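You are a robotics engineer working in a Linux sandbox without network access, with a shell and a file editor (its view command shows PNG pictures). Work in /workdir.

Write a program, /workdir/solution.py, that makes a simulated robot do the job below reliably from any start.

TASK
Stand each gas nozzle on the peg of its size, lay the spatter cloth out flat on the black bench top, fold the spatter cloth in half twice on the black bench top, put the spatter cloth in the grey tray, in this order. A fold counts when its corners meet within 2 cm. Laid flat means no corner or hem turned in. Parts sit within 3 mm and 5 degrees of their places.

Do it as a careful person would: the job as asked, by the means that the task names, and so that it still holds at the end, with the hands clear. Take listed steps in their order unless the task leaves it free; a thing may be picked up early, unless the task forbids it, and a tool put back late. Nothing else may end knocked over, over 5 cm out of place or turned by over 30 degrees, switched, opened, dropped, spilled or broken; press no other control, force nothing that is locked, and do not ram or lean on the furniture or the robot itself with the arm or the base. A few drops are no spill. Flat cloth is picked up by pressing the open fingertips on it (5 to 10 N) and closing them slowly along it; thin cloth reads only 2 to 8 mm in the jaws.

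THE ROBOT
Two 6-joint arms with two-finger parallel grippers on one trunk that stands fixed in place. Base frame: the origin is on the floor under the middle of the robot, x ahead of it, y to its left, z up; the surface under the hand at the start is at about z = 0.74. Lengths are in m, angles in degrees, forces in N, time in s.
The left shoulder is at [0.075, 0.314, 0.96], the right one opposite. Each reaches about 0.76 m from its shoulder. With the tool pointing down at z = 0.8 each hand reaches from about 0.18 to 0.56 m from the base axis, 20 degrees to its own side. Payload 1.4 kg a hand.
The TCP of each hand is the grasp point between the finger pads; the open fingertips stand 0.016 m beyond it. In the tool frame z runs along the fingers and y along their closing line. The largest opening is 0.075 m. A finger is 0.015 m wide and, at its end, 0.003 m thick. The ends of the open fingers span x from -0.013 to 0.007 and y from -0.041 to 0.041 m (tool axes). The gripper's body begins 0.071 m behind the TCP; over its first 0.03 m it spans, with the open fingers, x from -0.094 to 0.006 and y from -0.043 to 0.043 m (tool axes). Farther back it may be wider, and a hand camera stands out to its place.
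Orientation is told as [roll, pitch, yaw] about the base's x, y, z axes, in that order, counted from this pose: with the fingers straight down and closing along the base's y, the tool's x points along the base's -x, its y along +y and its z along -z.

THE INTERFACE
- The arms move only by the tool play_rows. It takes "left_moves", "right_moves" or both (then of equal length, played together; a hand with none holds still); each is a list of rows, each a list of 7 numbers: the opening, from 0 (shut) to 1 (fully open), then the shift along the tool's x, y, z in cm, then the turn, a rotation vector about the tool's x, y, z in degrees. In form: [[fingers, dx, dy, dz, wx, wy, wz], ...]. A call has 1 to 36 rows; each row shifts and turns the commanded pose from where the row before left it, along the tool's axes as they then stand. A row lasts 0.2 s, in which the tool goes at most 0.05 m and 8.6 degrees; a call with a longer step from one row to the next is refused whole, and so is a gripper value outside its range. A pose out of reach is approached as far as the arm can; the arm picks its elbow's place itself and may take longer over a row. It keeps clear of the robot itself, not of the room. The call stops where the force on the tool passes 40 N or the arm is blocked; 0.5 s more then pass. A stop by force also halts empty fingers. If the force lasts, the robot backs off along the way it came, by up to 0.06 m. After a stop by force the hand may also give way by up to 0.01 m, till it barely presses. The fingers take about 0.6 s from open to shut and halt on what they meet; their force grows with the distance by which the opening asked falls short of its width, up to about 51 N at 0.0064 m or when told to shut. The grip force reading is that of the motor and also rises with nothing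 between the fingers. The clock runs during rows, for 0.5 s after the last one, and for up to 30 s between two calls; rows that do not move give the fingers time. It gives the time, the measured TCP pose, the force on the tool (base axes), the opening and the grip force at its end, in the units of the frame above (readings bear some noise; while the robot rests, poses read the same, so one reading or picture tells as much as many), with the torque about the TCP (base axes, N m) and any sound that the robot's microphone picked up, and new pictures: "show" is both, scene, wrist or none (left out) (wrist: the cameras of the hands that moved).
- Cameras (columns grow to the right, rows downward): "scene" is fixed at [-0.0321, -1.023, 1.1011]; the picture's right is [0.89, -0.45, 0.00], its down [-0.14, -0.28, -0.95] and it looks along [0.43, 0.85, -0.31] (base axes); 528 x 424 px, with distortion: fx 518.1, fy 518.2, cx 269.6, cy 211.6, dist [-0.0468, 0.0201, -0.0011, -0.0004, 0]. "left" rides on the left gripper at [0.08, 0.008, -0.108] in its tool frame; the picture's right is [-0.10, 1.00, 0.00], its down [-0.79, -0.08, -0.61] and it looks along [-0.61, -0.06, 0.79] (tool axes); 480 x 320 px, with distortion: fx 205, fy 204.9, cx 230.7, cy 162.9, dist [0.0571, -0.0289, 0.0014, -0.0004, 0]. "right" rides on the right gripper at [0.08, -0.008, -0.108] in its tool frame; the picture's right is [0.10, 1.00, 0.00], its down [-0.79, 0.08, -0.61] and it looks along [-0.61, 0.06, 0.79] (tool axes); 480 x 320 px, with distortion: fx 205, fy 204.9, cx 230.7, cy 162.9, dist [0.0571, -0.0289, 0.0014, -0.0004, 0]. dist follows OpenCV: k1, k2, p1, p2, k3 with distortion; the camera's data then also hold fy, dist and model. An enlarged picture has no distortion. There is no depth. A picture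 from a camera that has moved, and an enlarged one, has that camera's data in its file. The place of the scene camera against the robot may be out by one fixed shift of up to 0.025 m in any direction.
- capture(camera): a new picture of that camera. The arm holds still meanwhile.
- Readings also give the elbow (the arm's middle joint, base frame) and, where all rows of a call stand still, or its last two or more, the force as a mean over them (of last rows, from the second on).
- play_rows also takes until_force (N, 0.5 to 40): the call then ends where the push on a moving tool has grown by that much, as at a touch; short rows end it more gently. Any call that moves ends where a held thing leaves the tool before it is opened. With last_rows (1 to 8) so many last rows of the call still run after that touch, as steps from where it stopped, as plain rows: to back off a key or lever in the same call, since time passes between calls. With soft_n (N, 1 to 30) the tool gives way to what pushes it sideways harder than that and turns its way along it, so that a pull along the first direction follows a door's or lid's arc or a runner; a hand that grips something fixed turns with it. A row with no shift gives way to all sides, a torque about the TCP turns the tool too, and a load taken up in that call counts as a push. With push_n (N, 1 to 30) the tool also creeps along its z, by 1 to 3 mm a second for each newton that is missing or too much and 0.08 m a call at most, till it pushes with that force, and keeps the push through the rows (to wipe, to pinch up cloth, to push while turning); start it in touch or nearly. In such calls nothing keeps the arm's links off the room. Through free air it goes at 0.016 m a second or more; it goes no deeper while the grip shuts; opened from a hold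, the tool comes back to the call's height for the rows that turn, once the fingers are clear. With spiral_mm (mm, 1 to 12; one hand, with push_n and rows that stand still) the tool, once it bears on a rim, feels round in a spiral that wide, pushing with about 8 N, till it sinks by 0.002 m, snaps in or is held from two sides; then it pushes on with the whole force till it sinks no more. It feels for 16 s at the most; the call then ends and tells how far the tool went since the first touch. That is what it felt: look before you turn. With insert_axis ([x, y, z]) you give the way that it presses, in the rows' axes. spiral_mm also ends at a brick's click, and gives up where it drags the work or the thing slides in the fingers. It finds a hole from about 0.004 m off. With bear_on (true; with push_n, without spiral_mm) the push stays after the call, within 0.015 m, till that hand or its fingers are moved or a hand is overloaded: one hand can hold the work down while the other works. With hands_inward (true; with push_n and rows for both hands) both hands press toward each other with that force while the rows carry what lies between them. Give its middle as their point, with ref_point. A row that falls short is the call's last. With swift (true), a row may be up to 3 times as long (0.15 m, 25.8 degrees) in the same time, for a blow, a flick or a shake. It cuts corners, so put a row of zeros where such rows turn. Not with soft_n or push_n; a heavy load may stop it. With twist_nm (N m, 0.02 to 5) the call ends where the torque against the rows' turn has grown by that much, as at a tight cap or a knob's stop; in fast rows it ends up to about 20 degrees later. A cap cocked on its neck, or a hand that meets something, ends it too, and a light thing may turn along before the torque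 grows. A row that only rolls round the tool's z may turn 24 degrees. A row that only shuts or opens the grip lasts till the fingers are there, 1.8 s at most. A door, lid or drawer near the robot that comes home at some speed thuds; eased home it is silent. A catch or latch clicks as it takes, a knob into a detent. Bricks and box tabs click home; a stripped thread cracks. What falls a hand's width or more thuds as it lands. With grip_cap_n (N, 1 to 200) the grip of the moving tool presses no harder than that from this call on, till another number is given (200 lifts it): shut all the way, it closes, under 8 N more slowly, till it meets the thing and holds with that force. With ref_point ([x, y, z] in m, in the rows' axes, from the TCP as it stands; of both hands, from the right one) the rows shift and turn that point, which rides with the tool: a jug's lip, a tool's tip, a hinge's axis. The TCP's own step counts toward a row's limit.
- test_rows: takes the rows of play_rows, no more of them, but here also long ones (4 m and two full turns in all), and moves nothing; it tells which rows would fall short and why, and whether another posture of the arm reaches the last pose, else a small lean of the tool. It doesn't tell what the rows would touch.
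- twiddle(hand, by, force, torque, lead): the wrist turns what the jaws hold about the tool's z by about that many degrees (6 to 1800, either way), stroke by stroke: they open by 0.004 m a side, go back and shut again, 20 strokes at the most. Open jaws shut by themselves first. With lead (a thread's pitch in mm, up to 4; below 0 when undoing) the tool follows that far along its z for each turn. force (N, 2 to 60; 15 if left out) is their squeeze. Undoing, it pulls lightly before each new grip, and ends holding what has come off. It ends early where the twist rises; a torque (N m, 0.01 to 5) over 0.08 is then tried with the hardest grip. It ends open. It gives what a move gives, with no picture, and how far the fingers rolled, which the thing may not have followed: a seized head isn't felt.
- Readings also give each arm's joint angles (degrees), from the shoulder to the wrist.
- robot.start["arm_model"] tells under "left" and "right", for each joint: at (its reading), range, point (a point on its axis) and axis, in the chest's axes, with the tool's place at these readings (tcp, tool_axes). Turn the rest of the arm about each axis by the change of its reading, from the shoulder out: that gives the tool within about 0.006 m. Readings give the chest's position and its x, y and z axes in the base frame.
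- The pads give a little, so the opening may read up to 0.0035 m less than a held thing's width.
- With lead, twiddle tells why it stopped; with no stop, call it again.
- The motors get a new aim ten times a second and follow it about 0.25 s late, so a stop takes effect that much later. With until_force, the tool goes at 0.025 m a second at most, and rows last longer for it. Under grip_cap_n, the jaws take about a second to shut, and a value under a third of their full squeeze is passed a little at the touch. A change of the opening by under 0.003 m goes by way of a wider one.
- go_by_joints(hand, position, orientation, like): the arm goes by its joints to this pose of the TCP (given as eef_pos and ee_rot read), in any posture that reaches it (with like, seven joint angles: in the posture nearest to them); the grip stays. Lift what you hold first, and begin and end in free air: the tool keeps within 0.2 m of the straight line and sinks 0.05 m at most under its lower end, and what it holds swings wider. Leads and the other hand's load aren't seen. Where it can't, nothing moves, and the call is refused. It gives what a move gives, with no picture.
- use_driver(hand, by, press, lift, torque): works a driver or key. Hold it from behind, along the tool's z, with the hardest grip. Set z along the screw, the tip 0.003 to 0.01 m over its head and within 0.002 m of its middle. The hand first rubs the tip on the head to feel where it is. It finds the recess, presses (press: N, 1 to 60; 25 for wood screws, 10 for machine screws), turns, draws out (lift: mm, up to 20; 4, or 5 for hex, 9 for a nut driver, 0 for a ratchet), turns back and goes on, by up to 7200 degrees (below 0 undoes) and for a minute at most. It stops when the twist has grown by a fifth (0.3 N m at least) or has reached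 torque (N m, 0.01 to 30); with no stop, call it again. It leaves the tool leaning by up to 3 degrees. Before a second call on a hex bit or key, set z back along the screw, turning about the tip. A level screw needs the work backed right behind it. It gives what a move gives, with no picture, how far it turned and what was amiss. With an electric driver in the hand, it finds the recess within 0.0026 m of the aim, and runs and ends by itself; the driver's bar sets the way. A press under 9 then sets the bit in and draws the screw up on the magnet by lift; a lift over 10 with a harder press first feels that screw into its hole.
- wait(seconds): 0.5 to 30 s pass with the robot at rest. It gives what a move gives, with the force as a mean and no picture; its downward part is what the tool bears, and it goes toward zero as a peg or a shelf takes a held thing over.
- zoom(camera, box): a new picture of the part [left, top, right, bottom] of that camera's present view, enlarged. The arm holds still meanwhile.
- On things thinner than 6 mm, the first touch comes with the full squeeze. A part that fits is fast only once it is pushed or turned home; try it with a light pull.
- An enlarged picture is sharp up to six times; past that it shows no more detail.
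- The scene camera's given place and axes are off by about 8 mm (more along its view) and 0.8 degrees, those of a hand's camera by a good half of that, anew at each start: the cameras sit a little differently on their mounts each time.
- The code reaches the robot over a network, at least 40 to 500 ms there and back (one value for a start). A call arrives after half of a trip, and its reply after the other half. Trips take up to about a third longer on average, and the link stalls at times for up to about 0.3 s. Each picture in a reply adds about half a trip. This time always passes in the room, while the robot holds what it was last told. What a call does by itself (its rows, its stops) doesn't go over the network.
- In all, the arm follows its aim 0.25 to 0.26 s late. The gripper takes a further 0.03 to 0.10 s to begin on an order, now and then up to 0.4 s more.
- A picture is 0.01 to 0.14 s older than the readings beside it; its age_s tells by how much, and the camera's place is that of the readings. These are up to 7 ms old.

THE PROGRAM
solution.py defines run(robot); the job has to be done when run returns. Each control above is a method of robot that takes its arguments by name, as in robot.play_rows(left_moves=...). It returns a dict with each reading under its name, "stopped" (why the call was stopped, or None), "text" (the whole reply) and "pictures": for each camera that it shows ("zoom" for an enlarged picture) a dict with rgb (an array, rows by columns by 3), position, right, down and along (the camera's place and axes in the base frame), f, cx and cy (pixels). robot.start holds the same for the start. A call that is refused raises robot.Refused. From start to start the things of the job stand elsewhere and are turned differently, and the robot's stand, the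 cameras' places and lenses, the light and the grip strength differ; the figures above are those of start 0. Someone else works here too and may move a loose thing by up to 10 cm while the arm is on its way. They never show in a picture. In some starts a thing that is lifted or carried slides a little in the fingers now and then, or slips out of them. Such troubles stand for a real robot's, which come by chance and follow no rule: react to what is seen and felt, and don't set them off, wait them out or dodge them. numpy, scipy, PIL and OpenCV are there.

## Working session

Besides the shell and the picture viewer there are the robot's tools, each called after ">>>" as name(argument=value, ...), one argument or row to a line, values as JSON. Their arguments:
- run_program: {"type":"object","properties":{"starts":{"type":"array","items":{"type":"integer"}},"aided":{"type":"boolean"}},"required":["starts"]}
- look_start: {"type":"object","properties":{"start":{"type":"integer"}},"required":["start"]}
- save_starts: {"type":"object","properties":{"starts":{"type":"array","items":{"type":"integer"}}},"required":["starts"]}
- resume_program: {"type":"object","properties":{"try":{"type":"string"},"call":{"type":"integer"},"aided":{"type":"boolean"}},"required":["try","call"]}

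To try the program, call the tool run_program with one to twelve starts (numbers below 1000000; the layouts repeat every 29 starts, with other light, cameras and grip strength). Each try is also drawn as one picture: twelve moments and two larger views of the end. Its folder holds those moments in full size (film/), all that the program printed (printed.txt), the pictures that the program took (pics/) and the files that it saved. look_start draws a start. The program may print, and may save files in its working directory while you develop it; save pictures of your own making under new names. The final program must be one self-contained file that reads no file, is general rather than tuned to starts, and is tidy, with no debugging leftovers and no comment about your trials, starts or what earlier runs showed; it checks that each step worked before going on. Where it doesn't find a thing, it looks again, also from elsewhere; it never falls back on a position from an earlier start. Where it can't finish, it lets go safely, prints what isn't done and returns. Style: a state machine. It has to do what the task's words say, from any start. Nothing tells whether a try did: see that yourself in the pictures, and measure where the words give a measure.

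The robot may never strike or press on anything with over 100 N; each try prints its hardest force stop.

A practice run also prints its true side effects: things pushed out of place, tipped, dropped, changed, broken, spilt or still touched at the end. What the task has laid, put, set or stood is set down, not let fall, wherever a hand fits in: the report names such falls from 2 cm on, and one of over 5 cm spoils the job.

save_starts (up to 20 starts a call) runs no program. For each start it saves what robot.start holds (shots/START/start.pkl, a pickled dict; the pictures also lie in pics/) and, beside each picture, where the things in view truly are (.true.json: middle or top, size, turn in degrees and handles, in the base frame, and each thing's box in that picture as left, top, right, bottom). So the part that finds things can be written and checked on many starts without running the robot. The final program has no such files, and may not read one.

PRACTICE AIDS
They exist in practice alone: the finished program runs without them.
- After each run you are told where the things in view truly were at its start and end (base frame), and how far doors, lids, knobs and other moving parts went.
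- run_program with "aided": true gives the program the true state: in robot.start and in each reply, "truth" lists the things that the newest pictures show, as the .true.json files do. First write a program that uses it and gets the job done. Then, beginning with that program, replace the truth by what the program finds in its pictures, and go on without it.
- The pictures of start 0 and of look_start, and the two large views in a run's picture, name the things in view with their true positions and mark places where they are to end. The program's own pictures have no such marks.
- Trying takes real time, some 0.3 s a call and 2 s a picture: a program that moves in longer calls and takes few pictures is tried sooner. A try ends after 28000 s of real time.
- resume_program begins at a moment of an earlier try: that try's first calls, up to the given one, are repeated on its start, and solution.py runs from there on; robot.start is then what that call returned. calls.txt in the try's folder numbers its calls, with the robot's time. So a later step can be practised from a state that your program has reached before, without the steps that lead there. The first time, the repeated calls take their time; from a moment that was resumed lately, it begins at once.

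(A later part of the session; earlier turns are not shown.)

View /workdir/view/a.png

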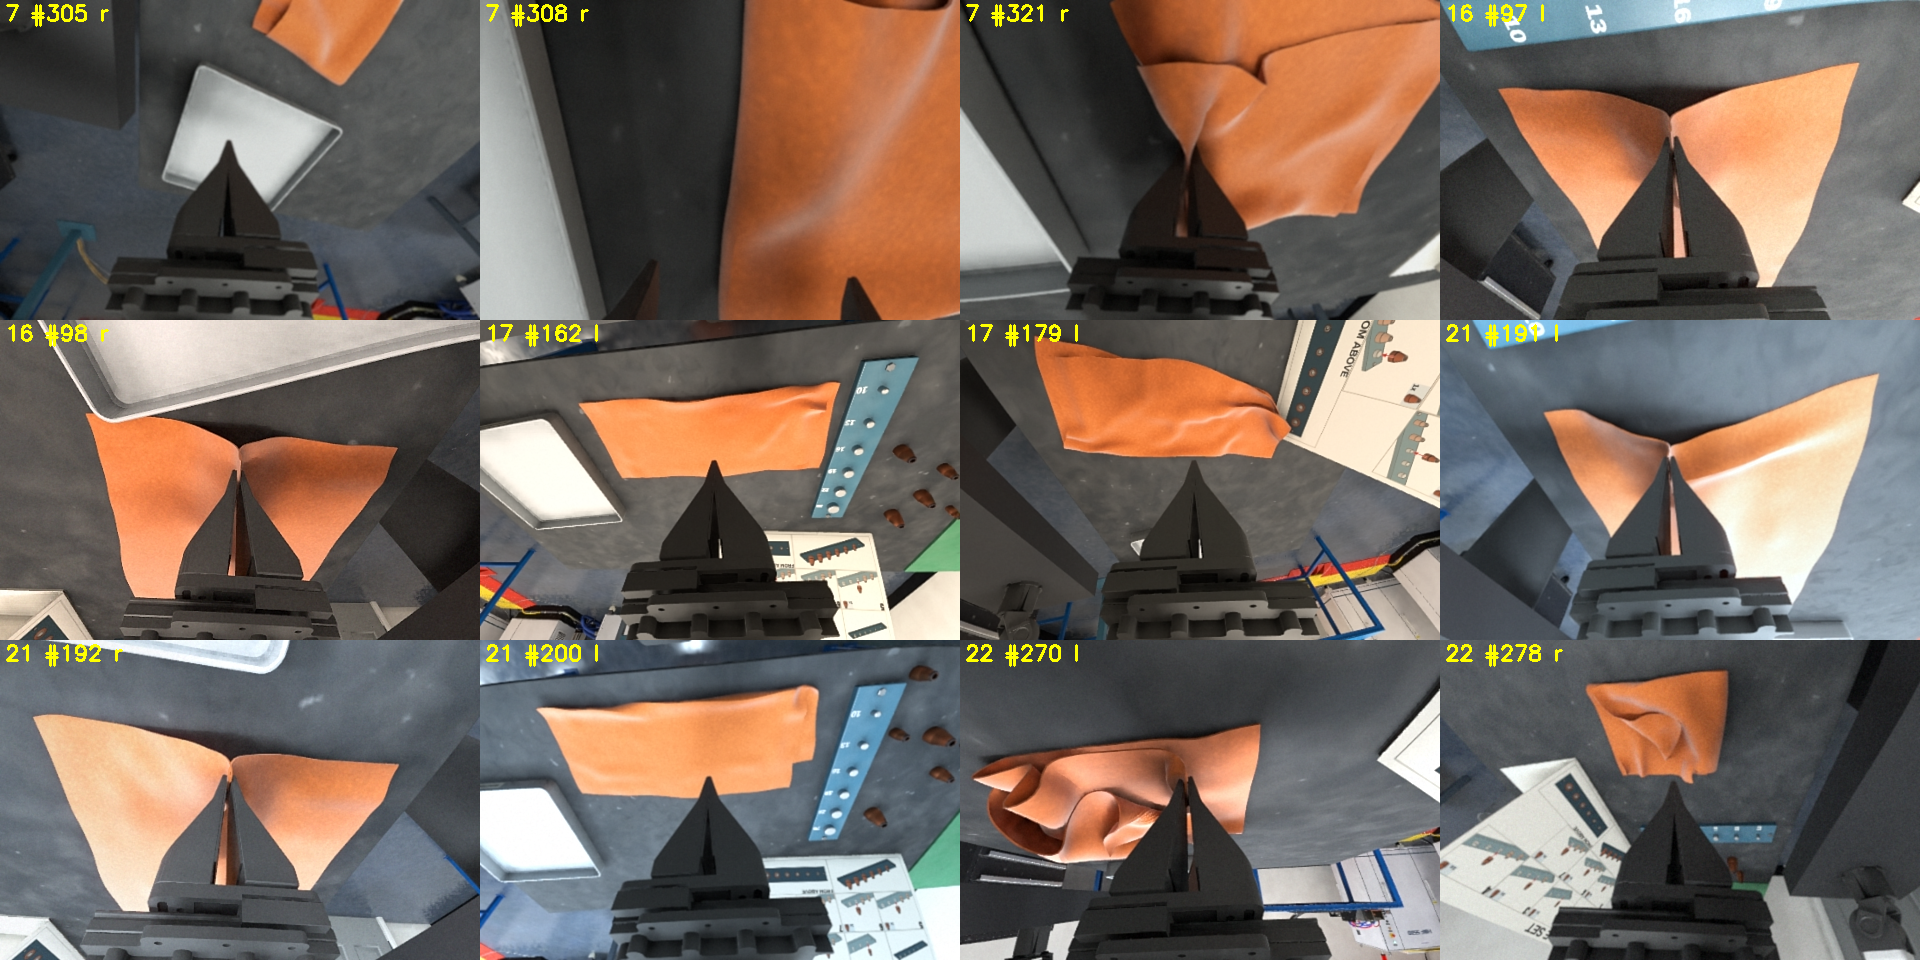

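```bash
cd /workdir; wc src/*.py; cat src/70_cloth.py
```

```text
   124    525   3927 src/10_head.py
   422   2420  19643 src/20_vision.py
   271   1608  13982 src/25_cloth.py
   396   2141  18139 src/30_arm.py
   155    956   7954 src/40_hands.py
    73    344   3122 src/50_survey.py
   378   2185  18473 src/60_nozzles.py
   674   4082  34400 src/70_cloth.py
   181    490   6429 src/90_job.py
  2674  14751 126069 total


# ---------------------------------------------------------------- working the cloth

class Pinch:
    """How a corner is taken: the jaws' opening and where they are set against its hems."""

    def __init__(self, along, inward, top=0.0015, within=0.05, force=8.0):
        self.opening, self.force = 0.045, force
        self.along, self.inward, self.top, self.within = along, inward, top, within

    def goal(self, arm, corner):
        """Both fingertips on the cloth, closing along the first hem."""
        place = corner.inside(self.along, self.inward)
        return place, arm.tilted(place, wrapped(heading(corner.ways[0]) + 90, 180))

    def find(self, view, guess):
        return guess.on_outline(cloth_edges(view, BENCH + self.top), self.within)

    def holds(self, arm):
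        return arm.width > 0.0009


class FlapPinch(Pinch):
    """For a corner that lies on top of other cloth."""

    def find(self, view, guess):
        return guess.on_cloth(view)


class HemPinch(Pinch):
    """For a corner that may be rolled in."""

    def find(self, view, guess):
        return super().find(view, guess) or guess


class BlindPinch(Pinch):
    """For a place that is no true corner."""

    def find(self, view, guess):
        return guess


class EdgePinch:
    """One fingertip stands on the layers; the other pushes their edge toward it from the bench."""

    def __init__(self, opening, bite, rise, least):
        self.opening, self.bite, self.rise, self.least = opening, bite, rise, least
        self.top = max(0.002, rise / 2)

    def goal(self, edge, R):
        inward = edge.ways[1]
        slope = self.rise / self.opening * np.sign(R[:2, 1] @ inward)
        return edge.inside(0, self.bite - self.opening / 2), turn(rolling_axis(R) * slope) @ R

    def holds(self, arm):
        return arm.width > self.least


class Hold:
    """A long hem in both hands: their distance and how much sooner each lands."""

    def __init__(self, span, leads=(0.0, 0.0)):
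        self.span, self.leads = span, leads


class ClothWork:
    """Lays the cloth flat, folds it and puts it in the tray."""

    HEM, FREE_CORNER = Pinch(0.033, 0.013), HemPinch(0.033, 0.013, within=0.06)
    NEAR_HEM, FAR_HEM = HemPinch(0.033, 0.013), HemPinch(0.033, 0.04)
    FLAPS = [FlapPinch(0.031, inward, top=0.003, force=force)
             for inward, force in ((0.0125, 4.5), (0.01, 3.5), (0.0125, 3.5))]
    TIP = BlindPinch(0.035, 0.0)
    END = EdgePinch(0.055, 0.044, 0.0025, 0.0009)

    def __init__(self, left, right, room):
        self.left, self.right, self.room = left, right, room
        self.arms = (left, right)
        self.hands = Hands(left, right)
        self.near = max(0.225, room.strip.point(-PLATE[0] / 2)[0] + 0.003)
        self.middle = room.strip.p[1] - 0.275
        self.passes = []  # which hems have been laid so far
        self.depth = SHORT  # how far the bench is free ahead of the near hem's place
        self.wiped = []  # the corners so treated since the last pass
        self.misses = 0  # pinches of the folded cloth that left a layer behind
        self.seek_flaps = True
        self.leads = {left: 0.002, right: 0.002}  # of the pinch for the first fold past a side's middle

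    # ---- looking

    def other(self, arm):
        return self.left if arm is self.right else self.right

    def look(self, arm, around=None, margin=0.0):
        view = arm.look(around, margin)
        view.hide(self.room.strip.space())
        for body in self.other(arm).bodies():
            view.hide(body)
        return view

    def find_tray(self):
        for x, y, yaw in ((0.08, -0.28, -80), (0.0, -0.42, 0), (0.1, -0.1, -80), (0.15, -0.5, -20)):
            view = self.right.look_from([self.near + x, self.middle + y, 1.01], yaw, 0.0)
            self.room.add(view)
            tray = Tray(view)
            if tray.found:
                self.room.tray = tray
                return
        raise Trouble('the tray is not to be seen')

    def outline_from(self, arm, lie, size, z=BENCH + 0.002):
        """The outline of cloth of about this size and lie, from as many places as it takes to see it whole."""
        self.other(arm).park()
        views, places = [], round_the_corners(rectangle(*lie, *size), 0.025) if lie else None
        for attempt in range(4):
            if places is None:
                arm.reach_out([self.near + 0.05 * attempt, max(self.middle + 0.04, -0.06), 0.99],
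                              -20 * attempt, 0.0)
            else:
                arm.travel(*arm.vantage(places, self.near + 0.28), grip=0.0)
            views.append(self.look(arm))
            self.room.add(views[-1])
            outline = Outline(views[-1:], z)
            if outline.found and outline.whole:
                return outline
            outline = Outline(views, z)
            if outline.found and outline.whole and attempt:
                break
            if outline.found:
                places = round_the_corners(outline.polygon(), 0.02 + 0.015 * attempt)
        if not outline.found:
            raise Trouble('the cloth is not to be seen')
        return outline

    def overview(self, lie=None):
        """The outline of the open or once folded cloth."""
        return self.outline_from(self.left, lie, (LONG, SHORT / 2))

    def find_corner(self, arm, guess, pinch):
        """The corner as seen from where the hand is, else from the sides."""
        for yaw in (None, -70 * arm.side, 0, 70 * arm.side):
            if yaw is None and not clear_of_stand(arm.camera(), guess.p - [0.02, 0]):
                continue
            if yaw is not None:
                place = [max(guess.p[0], 0.27), guess.p[1] + 0.02 * np.sign(yaw)]
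                arm.travel(*arm.stretched(place, 0.11, pointing(yaw)), height=0.86)
            corner = pinch.find(self.look(arm, [at(guess.p, BENCH)], pinch.within + 0.04), guess)
            if corner is not None:
                return corner
        raise Trouble('a corner of the cloth is not where it was')

    # ---- taking hold

    def clear_of_things(self, arm, corner, pinch):
        """The corner, moved along its hem till the fingers there stay off the tray and the strip."""
        clearance, body = self.room.clearances(), gripper_points(pinch.opening)

        def room(moved):
            place, R = pinch.goal(arm, moved)
            points = body @ R.T + tips_at(place, 0.0, R)[0]
            return min(clearance(points[points[:, 2] < BENCH + TRAY_HEIGHT + 0.005]).min(), 0.01)

        options = [Corner(corner.inside(shift, 0), corner.ways) for shift in np.arange(0, 0.085, 0.01)]
        return max(options, key=room)

    def take(self, corners, pinch):
        """Pinches the cloth at a corner for each arm named; gives the corners as they were taken."""
        corners, taken = dict(corners), {}
        todo = list(corners)
        for attempt in range(3):
            hands = Hands(*todo)
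            hands.hover([pinch.goal(arm, corners[arm]) for arm in todo], 0.075, pinch.opening)
            for arm in todo:
                corners[arm] = self.find_corner(arm, corners[arm], pinch)
                taken[arm] = self.clear_of_things(arm, corners[arm], pinch)
            hands.pinch([pinch.goal(arm, taken[arm]) for arm in todo], pinch.opening,
                        pinch.force + 1.5 * attempt, pinch.top)
            todo = [arm for arm in todo if not pinch.holds(arm)]
            if not todo:
                return taken
            Hands(*todo).let_go(pinch.opening, 0.04)
        raise Trouble('the fingers get no hold on the cloth')

    def carry(self, hands, legs, step=0.025):
        hands.go(legs, 0.0, step)
        if min(arm.width for arm in hands.arms) < 0.0004:
            raise Trouble('the cloth has slipped out')

    def put_down(self):
        """Lays whatever cloth the hands hold on the bench and takes them off it."""
        clearance = self.room.clearances()
        holding = [arm for arm in self.arms if arm.grip == 0 and arm.width > 0.0004]
        if holding:
            tips = [arm.tips() for arm in holding]
            back = np.clip(min(tip[0] for tip in tips) - self.near, 0, tips[0][2] - BENCH)
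            places = [tip[:2] - [back, 0] for tip in tips]
            Hands(*holding).follow([[
                tips_at(place, 0.012 if clearance([place])[0] > 0.03 else 0.045, arm.pose()[1])
                for arm, place in zip(holding, places)]], 0.0, 0.015)
            Hands(*holding).let_go()
        for arm in self.arms:
            if arm.tips()[2] < BENCH + 0.06:
                Hands(arm).rise(0.08, arm.grip)

    def abreast(self, places, height, axes):
        """Poses with the fingertips over two places, both tilted forward as far as reach asks."""
        for tilt in range(0, 91, 5):
            forward = turn([0, -np.radians(tilt), 0])
            poses = [tips_at(place, height, forward @ R) for place, R in zip(places, axes)]
            if all(arm.reaches(*pose) for arm, pose in zip(self.arms, poses)):
                return poses
        raise Trouble('the hands do not reach far enough')

    # ---- laying flat

    def choose_place(self):
        """Picks the place for the flat cloth that leaves the most room round it."""
        clearance = self.room.clearances()

        def worth(y):
            sides = round_trip(rectangle((self.near + SHORT / 2 - 0.015, y), 0, SHORT - 0.03, LONG))
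            return min(clearance(sides).min(), 0.04) - 0.05 * abs(y)

        self.middle = max(self.room.strip.p[1] - np.arange(0.24, 0.34, 0.004), key=worth)
        clearance = self.room.clearances(low_things=False)
        hem = np.array([self.near, self.middle]) + np.linspace([0, -LONG / 2], [0, LONG / 2], 30)
        self.depth = max([depth for depth in np.arange(0.3, 0.351, 0.005)
                          if clearance(hem + [depth, 0]).min() > 0.02], default=0.3)

    def take_flap(self, arm, flap, other, free):
        """Pinches the flap, and tugs at it while the other hand watches that the free corner stays."""
        outward = unit(free.p - flap.p)
        other.reach_out([max(free.p[0], 0.26), free.p[1] + 0.07 * other.side, 0.9], 0, 0.6)

        def extent():
            return (cloth_edges(self.look(other)) @ outward).max(initial=-1.0)

        for pinch in self.FLAPS:
            flap = self.take({arm: flap}, pinch)[arm]
            place, R, before = arm.tips()[:2], arm.pose()[1], extent()
            self.carry(Hands(arm), [[tips_at(place, 0.03, R)], [tips_at(place - outward * 0.03, 0.05, R)]], 0.015)
            if before - extent() < 0.012:
                return
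            self.carry(Hands(arm), [[tips_at(place, height, R)] for height in (0.03, 0.012)], 0.015)
            Hands(arm).let_go(pinch.opening, 0.06)
        raise Trouble('the flap does not come up by itself')

    def take_turned_hem(self, free, flap):
        """Takes the free corner and the flap that the other end of its long hem forms."""
        first, second = self.arms if flap.p[1] > free.p[1] else self.arms[::-1]
        self.take_flap(first, Corner(flap.p, flap.ways[::-1]), second, free)
        R = first.pose()[1]
        aside = first.stretched(free.inside(0.32, 0.08), 0.12, pointing(heading(rolling_axis(R)) / 2))
        self.carry(Hands(first), [[aside]], 0.02)
        taken = self.take({second: free}, self.FREE_CORNER)[second]
        Hands(second).rise(0.1, 0.0)
        short = max(0.0, (taken.p - free.p) @ free.ways[0] - 0.005)
        return Hold(0.36 - short, [self.TURNED * (arm is first) for arm in self.arms])

    def take_hem(self, ends, pinch):
        self.take(zip(self.arms, ends), pinch)
        span = min(0.372, length(self.left.tips() - self.right.tips()) + 0.005)
        return Hold(span)

    def widest_tips(self, outline):
        """Two tips of the outline, far apart and in reach, each with its way inward."""
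        pairs = [sorted(pair, key=lambda end: -end.p[1]) for pair in outline.vertex_pairs(0.13, LONG)]
        if not pairs:
            raise Trouble('the cloth lies in a heap')
        ends = max(pairs, key=lambda pair: pair[0].p[1] - pair[1].p[1] - 0.3 * max(end.p[0] for end in pair))
        return [Corner(end.p, [unit(outline.hull.mean(0) - end.p), end.ways[1]]) for end in ends]

    TURNED = 0.055  # the lead of a hand that holds its corner turned over
    # ways of a held hem in stages: ahead of the near hem's place, height, and backward tilt
    DRAPE = [[(0.04, 0.1, 0)], [(0.12, 0.2, 0), (0.22, 0.34, 0), (0.35, 0.34, 0), (0.35, 0.31, 0)],
             [(0.26, 0.265, 0), (0.17, 0.2, 20), (0.09, 0.115, 25), (-0.005, 0.035, 8)], [(0.013, 0.009, 0)]]
    NEAR_LIFT = [[(0.04, 0.11, 0)], [(-0.005, 0.035, 0)], [(0.013, 0.009, 0)]]
    FAR_LIFT = [[(0.33, 0.08, 0)], [(0.305, 0.049, 0)], [(0.285, 0.009, 0)]]

    def held_out(self, path, hold):
        """Legs that hold a long hem out across the cloth's place; the tilt lines the pinch up with the cloth."""
        return [self.abreast([(self.near + x * self.depth / SHORT + lead * (height < 0.2),
                               self.middle + arm.side * hold.span / 2)
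                              for arm, lead in zip(self.arms, hold.leads)],
                             height, [pointing(0, 0 if lead else -back) for lead in hold.leads])
                for x, height, back in path]

    def lay(self, way, hold):
        """Takes the held hem along its way, no wider than the cloth allows; gives where it lets go.

        The hands land moving inward, so that the corners beyond the fingers trail outward.
        """
        self.wiped = []
        self.hands.follow(self.held_out(way[0], hold), 0.0)
        allowed = length(self.left.tips() - self.right.tips())
        if allowed < hold.span - 0.02:
            hold.span = allowed - 0.01
        for stage in way[1:-1]:
            self.carry(self.hands, self.held_out(stage, hold), 0.023)
        hold.span -= 0.02
        self.carry(self.hands, self.held_out(way[-1], hold), 0.01)
        places = [arm.tips()[:2] for arm in self.arms]
        self.hands.let_go(0.045, 0.07)
        return places

    def smooth(self, places, out, beyond):
        """Presses on both corners of the hem just laid and draws them outward and apart."""
        corners = []
        for arm, place in zip(self.arms, places):
            guess = Corner(place + [out * beyond, 0.025 * arm.side],
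                           [np.array([0.0, -arm.side]), np.array([-out, 0.0])])
            corners.append(self.find_corner(arm, guess, self.NEAR_HEM))
        starts = [corner.inside(0.013, 0.016) for corner in corners]
        pull = np.clip((LONG - length(corners[0].p - corners[1].p)) / 2, 0, 0.04) + 0.01
< truncated lines 328-416 >
...['near'] and (far or not near))

    # ---- the first fold

    RIDGE = 0.045  # the jaws' opening for a pinch in the middle of a side
    LAYING = [(0.12, 0.99), (0.32, 0.88), (0.56, 0.65), (0.8, 0.28), (1.0, 0.0)]

    @staticmethod
    def middle_of(first, second, side):
        """The middle of the edge between two corners; the cloth lies on this side of it."""
        way = unit(second.p - first.p)
        return Corner((first.p + second.p) / 2, [way, across(way) * side])

    @staticmethod
    def onto_edge(edge, edges):
        along, inward = ((edges - edge.p) @ np.array(edge.ways).T).T
        inward = inward[(np.abs(along) < 0.015) & (np.abs(inward) < 0.05)]
        if len(inward) == 0:
            raise Trouble('an edge of the cloth is not where it was')
        return Corner(edge.inside(0, np.median(inward)), edge.ways)

    def measure_sides(self, corners):
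        """The two corners and the middle of each hand's side, as that hand sees them."""
        sides = {self.left: (corners[0], corners[3]), self.right: (corners[1], corners[2])}
        middles = [self.middle_of(*ends, -arm.side) for arm, ends in sides.items()]
        self.hands.hover([(edge.inside(0, 0.02), arm.tilted(edge.p, heading(edge.ways[1])))
                          for arm, edge in zip(self.arms, middles)], 0.078, self.RIDGE)
        for k, (arm, ends) in enumerate(sides.items()):
            edges = cloth_edges(self.look(arm), BENCH + 0.0015)
            sides[arm] = [end.on_outline(edges, 0.05, (0.012, 0.07)) or end for end in ends]
            middles[k] = self.onto_edge(self.middle_of(*sides[arm], -arm.side), edges)
        return sides, middles

    def imbalance(self, arm, ends):
        """How much longer the near half of the held side is than the far half, or None."""
        edges, tips = cloth_edges(self.look(arm), BENCH + 0.0015), arm.tips()[:2]
        guesses = [Corner(end.p + unit(tips - end.p) * self.RIDGE, end.ways) for end in ends]
        near, far = (guess.on_outline(edges, 0.05, (0.008, 0.05)) for guess in guesses)
        if near is None or far is None:
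            return None
        return length(near.p - tips) - length(far.p - tips)

    def take_middles(self, corners):
        """Pinches up a ridge at the middle of each short side; gives the places."""
        sides, middles = self.measure_sides(corners)
        places = [edge.inside(self.leads[arm], 0.02) for arm, edge in zip(self.arms, middles)]
        goals = {arm: (place, arm.tilted(place, heading(edge.ways[1])))
                 for arm, place, edge in zip(self.arms, places, middles)}
        todo = list(self.arms)
        for attempt in range(3):
            Hands(*todo).hover([goals[arm] for arm in todo], 0.06, self.RIDGE)
            Hands(*todo).pinch([goals[arm] for arm in todo], self.RIDGE, 8.0 + attempt, 0.0015)
            todo = [arm for arm in todo if not self.HEM.holds(arm)]
            if not todo:
                break
            Hands(*todo).let_go(self.RIDGE, 0.04)
        self.carry(self.hands, [[tips_at(place, 0.06, R) for place, R in goals.values()]], 0.015)
        imbalances = [self.imbalance(arm, sides[arm]) or 0.0 for arm in self.arms]
        if np.abs(imbalances).max() > 0.024:
            for arm, imbalance in zip(self.arms, imbalances):
                self.leads[arm] -= 0.18 * imbalance
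            raise Trouble('the cloth is not held at its middle')
        return places

    def fold_first(self, corners):
        """Lifts the cloth by the middles of its short sides and lays it down toward the robot.

        The hands come down along an arc, so that both halves trail behind the crease.
        """
        self.passes = ['spread']
        places = self.take_middles(corners)
        end = np.array([max(0.28, self.near), self.middle])
        span = length(self.left.tips()[:2] - self.right.tips()[:2]) + 0.004
        hang = (SHORT - self.RIDGE) / 2 + 0.002
        axes = [pointing(heading(places[1] - places[0]) + half) for half in (0, 180)]
        self.carry(self.hands, [self.abreast(places, height, axes) for height in (0.09, hang + 0.05)], 0.02)

        def leg(share, height):
            tilt = turn([0, -np.radians(25 * max(share, 0)), 0])
            return self.abreast([end + [(hang + 0.09) * (1 - share), arm.side * span / 2]
                                 for arm in self.arms], height,
                                [tilt @ pointing(-90 * arm.side) for arm in self.arms])

        run_up = min(0.12, (self.near - 0.225) * 2.5)
        self.carry(self.hands, [leg(-run_up, hang + 0.05), leg(0.0, hang + 0.03)], 0.02)
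        self.carry(self.hands, [leg(share, 0.012 + (hang - 0.012) * rise)
                                for share, rise in self.LAYING], 0.015)
        self.hands.let_go(0.025)

    @staticmethod
    def is_halved(corners, slack=1.0):
        """Whether the outline, seen along the crease, is that of the cloth with its corners met."""
        near, crease, far, hems = (side_lengths(corners) - [SHORT / 2, LONG] * 2) / slack
        return (max(abs(near), abs(far)) < 0.017 and abs(near + far) < 0.022
                and abs(crease) < 0.025 and -0.02 < hems < 0.035)

    # ---- turning on the bench

    def slide_round(self, start, ends, size, fingers, top):
        """Slides the folded cloth from a (middle, yaw) to the best of the (cost, middle, yaw)."""
        clearance = self.room.clearances()

        def room(middle, yaw):
            sides = round_trip(rectangle(middle, yaw, *size))
            return min(clearance(sides).min(), sides[:, 0].min() - self.near + 0.035, 0.02)

        _, *end = max(ends, key=lambda option: room(*option[1:]) - option[0])
        offsets = np.mgrid[-4:5, -4:9].reshape(2, -1).T * 0.01
        legs = []
        for share in np.linspace(0, 1, 7):
            middle, yaw = (first + (last - first) * share for first, last in zip(start, end))
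            if 0 < share < 1:
                middle = middle + max(offsets, key=lambda o: room(middle + o, yaw) - 0.3 * length(o))
            goals = [fingers(arm, middle, yaw, share) for arm in self.arms]
            legs.append([(place, arm.stretched(place, 0.0, R)[1])
                         for arm, (place, R) in zip(self.arms, goals)])
        self.hands.slide(legs, top)
        return end

    def turn_lengthways(self, corners):
        """Turns the once folded cloth till its long side points ahead."""
        def fingers(arm, middle, yaw, share):
            place = middle - direction(yaw) * 0.125 * arm.side
            return place, arm.leaning(at(place, 0), pointing(yaw + 45 - 45 * arm.side), 20 * share)

        ends = [(1e-4 * abs(yaw + 10) + 0.05 * abs(y),
                 np.array([self.near + np.sin(np.radians(-yaw)) * SHORT / 4 + direction(yaw)[0] * LONG / 2, y]), yaw)
                for y in self.middle + np.arange(-0.2, 0.15, 0.01) for yaw in range(-35, 1, 5)]
        return self.slide_round(middle_and_yaw(corners), ends, (LONG, SHORT / 2), fingers, 0.003)

    def turn_to_tray(self, corners):
        """Turns the twice folded cloth till its last crease faces the tray."""
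        def fingers(arm, middle, yaw, share):
            return middle + direction(yaw + 40) * 0.085 * arm.side, pointing(np.clip(yaw - 50, -50, 55))

        tray = self.room.tray
        ends = [(4e-4 * abs(off) + 0.1 * (far - 0.3) + 0.1 * abs(aside),
                 tray.p + direction(tray.yaw + 90 + off) * far + [aside, 0], tray.yaw + 90 + off)
                for off in range(-20, 21, 5) for far in (0.3, 0.32) for aside in (-0.03, 0, 0.03)]
        return self.slide_round(middle_and_yaw(corners), ends, (LONG / 2, SHORT / 2), fingers, 0.005)

    # ---- the second fold

    INSET = 0.02  # of the fingers from the long sides
    DRAW = 0.9
    OVER = np.array([-0.008, 0.002])

    def facing(self, places, height, way):
        """Poses of both hands that face each other and close along the way."""
        return [tips_at(place, height, pointing(heading(way) - 90 * arm.side, 28))
                for arm, place in zip(self.arms, places)]

    def take_end(self, corners, way, pinch):
        """Pinches all layers at the near end; gives the corners as they lay."""
        ends = list(corners[:2])
        axes = [R for _, R in self.facing([end.p for end in ends], 0.0, way)]

        def goals():
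            return [pinch.goal(Corner(end.p - across(way) * arm.side * self.INSET, [across(way), way]), R)
                    for arm, end, R in zip(self.arms, ends, axes)]

        self.hands.hover(goals(), 0.06, pinch.opening)
        for k, arm in enumerate(self.arms):
            edges = cloth_edges(self.look(arm, [at(ends[k].p, BENCH)], 0.07), BENCH + pinch.top * 1.5)
            ends[k] = ends[k].on_outline(edges, 0.05) or ends[k]
        self.hands.pinch(goals(), pinch.opening, 9.0, pinch.top, [way * self.DRAW] * 2, pinch.rise)
        return ends

    def find_far_end(self, guesses, within):
        """The far corners, each as its own hand sees it, else as the other hand does."""
        edges = [cloth_edges(self.look(arm)) for arm in self.arms]
        return [guess.on_outline(edges[k], within, (0.01, 0.06))
                or guess.on_outline(edges[1 - k], within, (0.01, 0.06))
                for k, guess in enumerate(guesses)]

    def fold_second(self, corners):
        """Carries the near end over onto the far end, which the lift first draws into reach."""
        way = unit(corners[0].ways[1] + corners[1].ways[1])
        ends = self.take_end(corners, way, self.END)
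        tips = np.array([arm.tips()[:2] for arm in self.arms])
        holds = np.array([[(end.p - place) @ way, (place - ends[0].p) @ across(way)]
                          for place, end in zip(tips, ends)]) + self.OVER
        base = tips - way * max(0.0, tips[:, 0].min() - 0.265) / way[0]
        self.carry(self.hands, [self.facing(tips, 0.05, way)], 0.015)
        self.carry(self.hands, [self.facing(base + way * ahead, height, way) for ahead, height in
                                ((0.0, 0.1), (0.0, 0.25), (0.01, 0.17), (0.06, 0.12))], 0.02)
        far = [Corner(place + way * 0.24 + across(way) * arm.side * 0.025,
                      [-across(way) * arm.side, -way]) for arm, place in zip(self.arms, base)]
        for within, path in ((0.1, ((0.08, 0.08), (0.035, 0.045))), (0.03, ((0.012, 0.022), (0.0, 0.018)))):
            found = self.find_far_end(far, within)
            if found[0] is None and within > 0.05:
                raise Trouble('the far end of the cloth is not to be seen')
            far[0] = found[0] or far[0]
            if None not in found and abs(length(found[0].p - found[1].p) - SHORT / 2) < 0.03:
                way = -across(unit(found[0].p - found[1].p))
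            far[1] = Corner(far[0].p - across(way) * SHORT / 2, far[1].ways)
            goals = far[0].p + holds @ np.array([way, across(way)])
            self.carry(self.hands, [self.facing(goals - way * short, height, way) for short, height in path],
                       0.015)
        self.hands.follow([self.facing(goals, 0.016, way)], 0.0, 0.01)
        self.shed(goals, way)
        return far[0].p - way * LONG / 4 - across(way) * SHORT / 4, heading(way)

    def shed(self, places, way):
        """Opens the jaws and draws them forward off the end, which lays it out."""
        self.hands.play(self.hands.grips([0.1, 0.2, 0.3, 0.3]))
        self.hands.go([self.facing(places + way * ahead, up, way)
                       for ahead, up in ((0.025, 0.016), (0.05, 0.02), (0.07, 0.05), (0.05, 0.11))], 0.3, 0.01)

    def wipe(self, corners):
        """Holds the cloth down where its creases meet and strokes the layers out to their corners."""
        hub, way = corners[1].p, unit(corners[3].p - corners[0].p + corners[2].p - corners[1].p)
        slant, far = unit(corners[3].p - hub), length(corners[3].p - hub)
        axes = [R for _, R in self.facing([hub, hub], 0.0, direction(min(heading(way), 0)))]
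        path = [(place, self.left.stretched(place, 0.0, axes[0])[1])
                for place in hub + np.linspace(0.16, far + 0.005, 5)[:, None] * slant]
        self.stroke(self.left, path, (hub + slant * 0.04, axes[1]), 0.005, 2)

    # ---- into the tray

    def packet(self, lie):
        """The outline of the twice folded cloth."""
        return self.outline_from(self.right, lie, (LONG / 2, SHORT / 2), BENCH + 0.005)

    @staticmethod
    def is_quartered(corners, slack=1.0):
        lengths = side_lengths(corners) - [SHORT / 2 + 0.005, LONG / 2 + 0.008] * 2
        return np.abs(lengths).max() < 0.025 * slack

    def faces_tray(self, corners):
        middle, yaw = middle_and_yaw(corners)
        tray = self.room.tray
        return abs(yaw - 90 - tray.yaw) < 32 and abs((middle - tray.p) @ across(tray.way)) < 0.08

    def is_in_tray(self):
        """Whether the whole outline of the cloth is seen inside the tray's rim."""
        tray = self.room.tray
        self.right.reach_out(at(tray.p - [0.08, 0], 0.98), 0, 0.0)
        outline = Outline([self.look(self.right)], BENCH + 0.015)
        if not outline.found:
            raise Trouble('the cloth is not to be seen')
        extent = np.abs((outline.hull - tray.p) @ np.array([tray.way, across(tray.way)]).T).max()
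        return extent < TRAY_SIDE / 2 + 0.012

    def put_in_tray(self, corners):
        """Draws the folded cloth by the middle of its last crease low over the tray's rim."""
        arm, tray = self.right, self.room.tray
        pinch = EdgePinch(0.058, 0.042, 0.006 + 0.002 * self.misses, 0.008)
        hands, edge = Hands(arm), self.middle_of(corners[0], corners[1], 1)
        edge.p = edge.inside((0.0, -0.02, 0.02)[self.misses % 3], 0)
        if self.room.clearances()([edge.inside(0, -0.02)])[0] < 0.015:
            raise Trouble('the folded cloth lies too near the tray')
        R = arm.tilted(edge.p, heading(edge.ways[0]))
        hands.hover([pinch.goal(edge, R)], 0.075, pinch.opening)
        edge = self.onto_edge(edge, cloth_edges(self.look(arm, [at(edge.p, BENCH)], 0.07), BENCH + 0.008))
        hands.pinch([pinch.goal(edge, R)], pinch.opening, 10.0 + 3 * min(self.misses, 2), pinch.top,
                    [edge.ways[1] * self.DRAW], pinch.rise)
        if not pinch.holds(arm):
            hands.let_go(pinch.opening)
            self.misses += 1
            raise Trouble('the fingers do not hold all layers of the cloth')
        start, end = arm.tips()[:2], tray.p + tray.way * 0.09
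        yaws = heading(edge.ways[0]), tray.yaw
        legs = [[arm.stretched(start + (end - start) * share, height,
                               pointing(np.interp(share, (0, 1), yaws)))]
                for share, height in ((0.0, 0.03), (0.05, 0.07), (0.2, 0.08), (0.8, 0.08), (1.0, 0.05),
                                      (1.0, 0.022))]
        self.carry(hands, legs[:5], 0.02)
        self.carry(hands, legs[5:], 0.015)
        hands.let_go(0.026, 0.14)
```

```bash
cd /workdir; cat src/90_job.py; cat src/10_head.py; cat dev/y29.py dev/y27.py dev/yj.py dev/y.sh
```

```text
# ---------------------------------------------------------------- the job

class Job:
    """The state machine. A state does one step or check and gives the next state."""

    STEPS = ('stand the nozzles on their pegs', 'lay the cloth flat', 'fold the cloth once',
             'fold the cloth twice', 'put the cloth in the tray')

    def __init__(self, robot):
        link = Link(robot)
        self.left, self.right = Arm(link, 'left'), Arm(link, 'right')
        self.troubles = (Trouble, robot.Refused)
        self.nozzles = self.cloth = self.outline = self.corners = self.lie = None
        self.done = 0  # of the steps
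        # how often a state may be entered, and the state that follows trouble in it
        self.rules = {
            self.survey: (3, self.survey),
            self.find_nozzles: (12, self.find_nozzles),
            self.move_nozzle: (20, self.find_nozzles),
            self.find_tray: (2, self.find_tray),
            self.check_flat: (36, self.check_flat),
            self.spread_out: (7, self.check_flat),
            self.lay_near_hem: (12, self.check_flat),
            self.lay_far_hem: (5, self.check_flat),
            self.wipe_corner: (20, self.check_flat),
            self.fold_first: (5, self.check_flat),
            self.check_halved: (12, self.check_halved),
            self.unfold: (3, self.check_flat),
            self.turn_lengthways: (5, self.check_halved),
            self.fold_second: (4, self.check_halved),
            self.wipe: (6, self.check_quartered),
            self.check_quartered: (12, self.check_quartered),
            self.turn_to_tray: (3, self.check_quartered),
            self.put_in_tray: (4, self.wipe),
            self.check_tray: (3, self.check_tray),
        }

    def run(self, state):
        visits = collections.Counter()
        while state is not None and visits[state] < self.rules[state][0]:
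            visits[state] += 1
            try:
                state = state()
            except self.troubles as trouble:
                print(f'{state.__name__}: {trouble}')
                self.free_hands()
                state = self.rules[state][1]
        self.free_hands()
        for arm in (self.left, self.right):
            arm.park()
        if self.done < len(self.STEPS):
            print('Not done:', '; '.join(self.STEPS[self.done:]))

    def free_hands(self):
        work = self.cloth or self.nozzles
        if work is not None:
            work.put_down()

    # ---- the nozzles

    def survey(self):
        survey = Survey(self.left, self.right)
        if not survey.make():
            raise Trouble('the peg strip is not seen well enough')
        self.right.park()
        self.nozzles = NozzleWork(self.left, survey.strip, Room(survey.strip))
        return self.find_nozzles

    def find_nozzles(self):
        self.nozzles.search()
        if len(self.nozzles.seated) == len(SIZES):
            self.done = 1
            return self.find_tray
        if not self.nozzles.loose:
            raise Trouble('a nozzle is not to be seen')
        return self.move_nozzle

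    def move_nozzle(self):
        self.nozzles.move_one()
        return self.move_nozzle if self.nozzles.loose else self.find_nozzles

    # ---- the cloth

    def find_tray(self):
        self.left.park()
        self.cloth = ClothWork(self.left, self.right, self.nozzles.room)
        self.cloth.find_tray()
        return self.check_flat

    def check_flat(self):
        if len(self.cloth.passes) % 3 == 1:
            self.cloth.find_tray()
        self.outline = self.cloth.overview()
        self.corners, self.done = self.outline.corners(), 1
        if not self.cloth.is_spread(self.outline, self.corners):
            return self.spread_out
        if not self.cloth.is_flat(self.corners):
            if self.cloth.corner_to_wipe(self.corners) is not None:
                return self.wipe_corner
            return self.lay_far_hem if self.cloth.far_hem_is_due(self.corners) else self.lay_near_hem
        self.done = 2
        return self.fold_first

    def spread_out(self):
        self.cloth.spread_out(self.outline)
        return self.check_flat

    def lay_near_hem(self):
        self.cloth.lay_near_hem(self.corners)
        return self.check_flat

    def lay_far_hem(self):
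        self.cloth.lay_far_hem(self.corners)
        return self.check_flat

    def wipe_corner(self):
        self.cloth.wipe_corner(self.corners, self.cloth.corner_to_wipe(self.corners))
        return self.check_flat

    def fold_first(self):
        self.lie = None
        self.cloth.fold_first(self.corners)
        return self.check_halved

    def check_halved(self):
        self.outline = self.cloth.overview(self.lie)
        yaw = self.outline.lengthways(-45)
        self.corners = self.outline.corners(yaw)
        self.lie = middle_and_yaw(self.corners)
        if not self.cloth.is_halved(self.corners, 2.0 if self.done == 3 else 1.0):
            return self.unfold
        self.done = 3
        return self.turn_lengthways if yaw < -45 else self.fold_second

    def unfold(self):
        self.cloth.spread_out(self.outline, across(direction(middle_and_yaw(self.corners)[1])))
        return self.check_flat

    def turn_lengthways(self):
        self.lie = self.cloth.turn_lengthways(self.corners)
        return self.check_halved

    def fold_second(self):
        self.lie = self.cloth.fold_second(self.corners)
        return self.wipe

    def look_at_packet(self):
        self.corners = self.cloth.packet(self.lie).corners(self.lie[1])
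        self.lie = middle_and_yaw(self.corners)

    def wipe(self):
        self.look_at_packet()
        self.cloth.wipe(self.corners)
        return self.check_quartered

    def check_quartered(self):
        self.look_at_packet()
        if self.done < 4 and not self.cloth.is_quartered(self.corners, 1.5):
            return self.wipe
        self.done = 4
        self.cloth.find_tray()
        return self.put_in_tray if self.cloth.faces_tray(self.corners) else self.turn_to_tray

    def turn_to_tray(self):
        self.lie = self.cloth.turn_to_tray(self.corners)
        return self.check_quartered

    def put_in_tray(self):
        self.cloth.put_in_tray(self.corners)
        return self.check_tray

    def check_tray(self):
        if self.cloth.is_in_tray():
            self.done = 5


def run(robot):
    job = Job(robot)
    job.run(job.survey)
"""Stand the gas nozzles on their pegs, lay the spatter cloth flat, fold it twice
and put it in the grey tray.

Everything is found with the hand cameras. The bolted peg strip serves as the
target that tells how far each hand really lies from its readings. The job is a
state machine (class Job); each state checks its result and names the next one.
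"""
import collections
import copy
import itertools

import cv2
import numpy as np
from scipy.ndimage import map_coordinates
from scipy.spatial.transform import Rotation

BENCH = 0.74
FLOOR = BENCH - 0.0025  # the bench top for cameras set by the strip, which stands a little above it
STAND = (0.165, 0.85)  # the front edge of the robot's own table: x, z
UP = np.array([0.0, 0.0, 1.0])
FULL_OPENING = 0.075
TIP = 0.016  # how far the fingertips stand beyond the TCP

PLATE = np.array([0.351, 0.0727, 0.011])  # length, width, thickness of the peg strip
PEG_HEIGHT = 0.015
SIZES = (10, 13, 16, 19, 22, 25)
PEG_X = {size: (i - 2.5) * 0.053 - 0.0028 for i, size in enumerate(SIZES)}

LONG, SHORT = 0.44, 0.35  # the sides of the cloth
TRAY_SIDE, TRAY_HEIGHT = 0.28, 0.035


class Trouble(Exception):
    """A step did not work; the state machine decides what to try next."""


# ---------------------------------------------------------------- geometry

def turn(vector):
    return cv2.Rodrigues(np.asarray(vector, float))[0]


def turn_vector(matrix):
    return Rotation.from_matrix(matrix).as_rotvec()


def from_angles(roll, pitch, yaw):
    matrix = Rotation.from_euler('xyz', [roll, pitch, yaw], degrees=True).as_matrix()
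    return matrix @ np.diag([-1.0, 1.0, -1.0])


def pointing(yaw, tilt=0.0):
    """Tool axes with a level closing line and the fingers tilted forward."""
    return from_angles(0.0, -tilt, yaw)


def length(vector):
    return float(np.linalg.norm(vector))


def unit(vector):
    return np.asarray(vector, float) / (length(vector) + 1e-12)


def at(point, z):
    return np.array([point[0], point[1], z], float)


def upright_to(axis):
    """The shortest turn that takes the upward direction to this axis."""
    return turn(unit(np.cross(UP, axis)) * np.arccos(np.clip(axis[2], -1, 1)))


def heading(vector):
    return float(np.degrees(np.arctan2(vector[1], vector[0])))


def direction(degrees):
    return np.array([np.cos(np.radians(degrees)), np.sin(np.radians(degrees))])


def across(vector):
    return np.array([-vector[1], vector[0]])


def wrapped(degrees, period=360.0):
    return (degrees + period / 2) % period - period / 2


def ring(radius, z, x=0.0, count=32):
    angles = np.linspace(0, 2 * np.pi, count, endpoint=False)
    return np.c_[x + radius * np.cos(angles), radius * np.sin(angles), np.full(count, z)]


def rectangle(middle, yaw, along, wide):
    """Its corners, anticlockwise from the left one at the back end."""
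    ahead, left = direction(yaw) * along / 2, across(direction(yaw)) * wide / 2
    return np.asarray(middle[:2]) + np.array([left - ahead, -left - ahead, ahead - left, ahead + left])


def round_trip(corners, count=30):
    """Points all along the sides of a polygon."""
    return np.linspace(corners, np.roll(corners, -1, axis=0), count, endpoint=False).reshape(-1, 2)


def round_the_corners(corners, beyond):
    """Points just outside a polygon's corners and on its sides next to them."""
    points = [corner + unit(corner - corners.mean(0)) * beyond for corner in corners]
    for shift in (-1, 1):
        points += [corner + unit(other - corner) * 0.06
                   for corner, other in zip(corners, np.roll(corners, shift, axis=0))]
    return np.array(points)


def mirrored(point, origin, way):
    offset = point - origin
    return origin + 2 * (offset @ way) * way - offset


def lever(offset):
    """Maps a small shift and turn about a point to one about a point at this offset."""
    matrix = np.eye(6)
    matrix[:3, 3:] = np.cross(np.eye(3), offset).T
    return matrix
exec(open('/workdir/dev/yj.py').read())
def go(y):
    J = setup(y)
    J.done = 1; J.rules[J.spread_out] = (3, J.check_flat); J.rules[J.check_flat] = (9, J.check_flat)
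    J.rules[J.fold_first] = (2, J.check_flat); J.rules[J.unfold] = (1, J.check_flat); J.rules[J.wipe] = (3, J.check_quartered)
    J.run(J.find_tray)
exec(open('/workdir/dev/yj.py').read())
def go(y):
    J = setup(y)
    J.done = 1; J.rules[J.spread_out] = (2, J.check_flat); J.rules[J.check_flat] = (8, J.check_flat)
    J.rules[J.fold_first] = (0, J.check_flat)
    J.run(J.find_tray)
# the Job with true states logged
def cs(v): return str(v).replace(', ', ',')
def K(tag=''): return y.cloth(tag, log)
def short(k): return cs(mm(np.array([length((k[i] - k[i-3])[:2]) for i in range(4)]) - [LONG, SHORT] * 2))
def rel(k, way):
    k = k.copy(); k[:, :2] = k[:, :2] @ np.array([way, across(way)]).T; return k
def g1(k): return cs(mm(k[0, :2] - k[3, :2])) + cs(mm(k[1, :2] - k[2, :2]))
def g2(k, yaw=None):
    k = rel(k, direction(J.lie[1] if yaw is None else yaw)); o = k[1] * [1, 1, 0] + [0, 0, .74]
    return f'M{max(mm([length(a-b) for a in k for b in k]))} ' + ''.join(cs(mm(k[i] - o)) for i in (0, 3, 2))
PW = []
def say(t):
    both(f'#{y.spy.n}', t, *PW); PW.clear()
def setup(y):
    global J, both
    old = both
    def both(*a): (log if ' pinch' in str(a[0]) else old)(*a)
    wrap(Hands, 'pinch', lambda h, r, *a, **k: PW.append('/'.join(str(m1(arm.width)) for arm in h.arms)))
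    def seen(c): return cs(mm(side_lengths(c))) + f'b{max(mm([q.blunt for q in c]))}'
    def flat(j, r):
        k = K('flat')
        if j.cloth.passes: say(f'{j.cloth.passes[-1][0]}{"".join(map(str, j.cloth.wiped))} L{short(k)} s{seen(j.corners)}')
    wrap(Job, 'check_flat', flat)
    def half(j, r):
        k = K('half'); log('  seen', seen(j.corners))
        if r != j.fold_second: say(f'f1 {g1(k)} s{seen(j.corners)} {r.__name__[:6]}')
    wrap(Job, 'check_halved', half)
    wrap(Job, 'fold_second', lambda j, r: say(f'f2 y{round(j.lie[1])} ' + g2(K('f2'))))
    def held(w, *a): y.L.look(); K('held')
    wrap(ClothWork, 'shed', before=held)
    wrap(Job, 'wipe', lambda j, r: y.L.look([at(J.corners[3].p, BENCH)], .05))
    def quart(j, r):
        k = K('q'); log('  seen', seen(j.corners))
        (log if r == j.turn_to_tray else say)(f'q {g2(k)} s{seen(j.corners)} {r.__name__[:6]}')
    wrap(Job, 'check_quartered', quart)
    def carried(w, r, hands, *a):
        if J.done == 4: y.R.look(); log('   carried', g2(K('carried'), w.room.tray.yaw + 90))
    wrap(ClothWork, 'carry', carried)
    def pinched(h, r, *a, **k):
        if J.done == 4: y.R.look(); log('   pinched', g2(K('pinched')))
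    wrap(Hands, 'pinch', pinched)
    def tray(j, r):
        k = K('tray'); t = j.cloth.room.tray; say(f'tray {g2(k, t.yaw + 90)} out{mm(np.abs((k[:, :2] - t.p) @ np.array([t.way, across(t.way)]).T).max())} done{j.done}')
    wrap(Job, 'check_tray', tray)
    J = Job(y.spy); y.L, y.R, y.link = J.left, J.right, J.left.link
    wrap(Job, 'free_hands', before=lambda j: log(f'#{y.spy.n} FREE', traceback.format_exc()))
    y.calibrate(); J.nozzles = NozzleWork(y.L, y.strip, y.room)
    return J
#!/bin/bash
# y.sh experiment.py : lib + hook + ylib + experiment
cd /workdir; python - <<P > /tmp/model.py
import pickle; print('MODEL =',repr(pickle.load(open('shots/0/start.pkl','rb'))['arm_model']))
P
cat src/[1-9]*.py dev/hook.py /tmp/model.py dev/ylib.py $1 > solution.py; python -m py_compile solution.py
```

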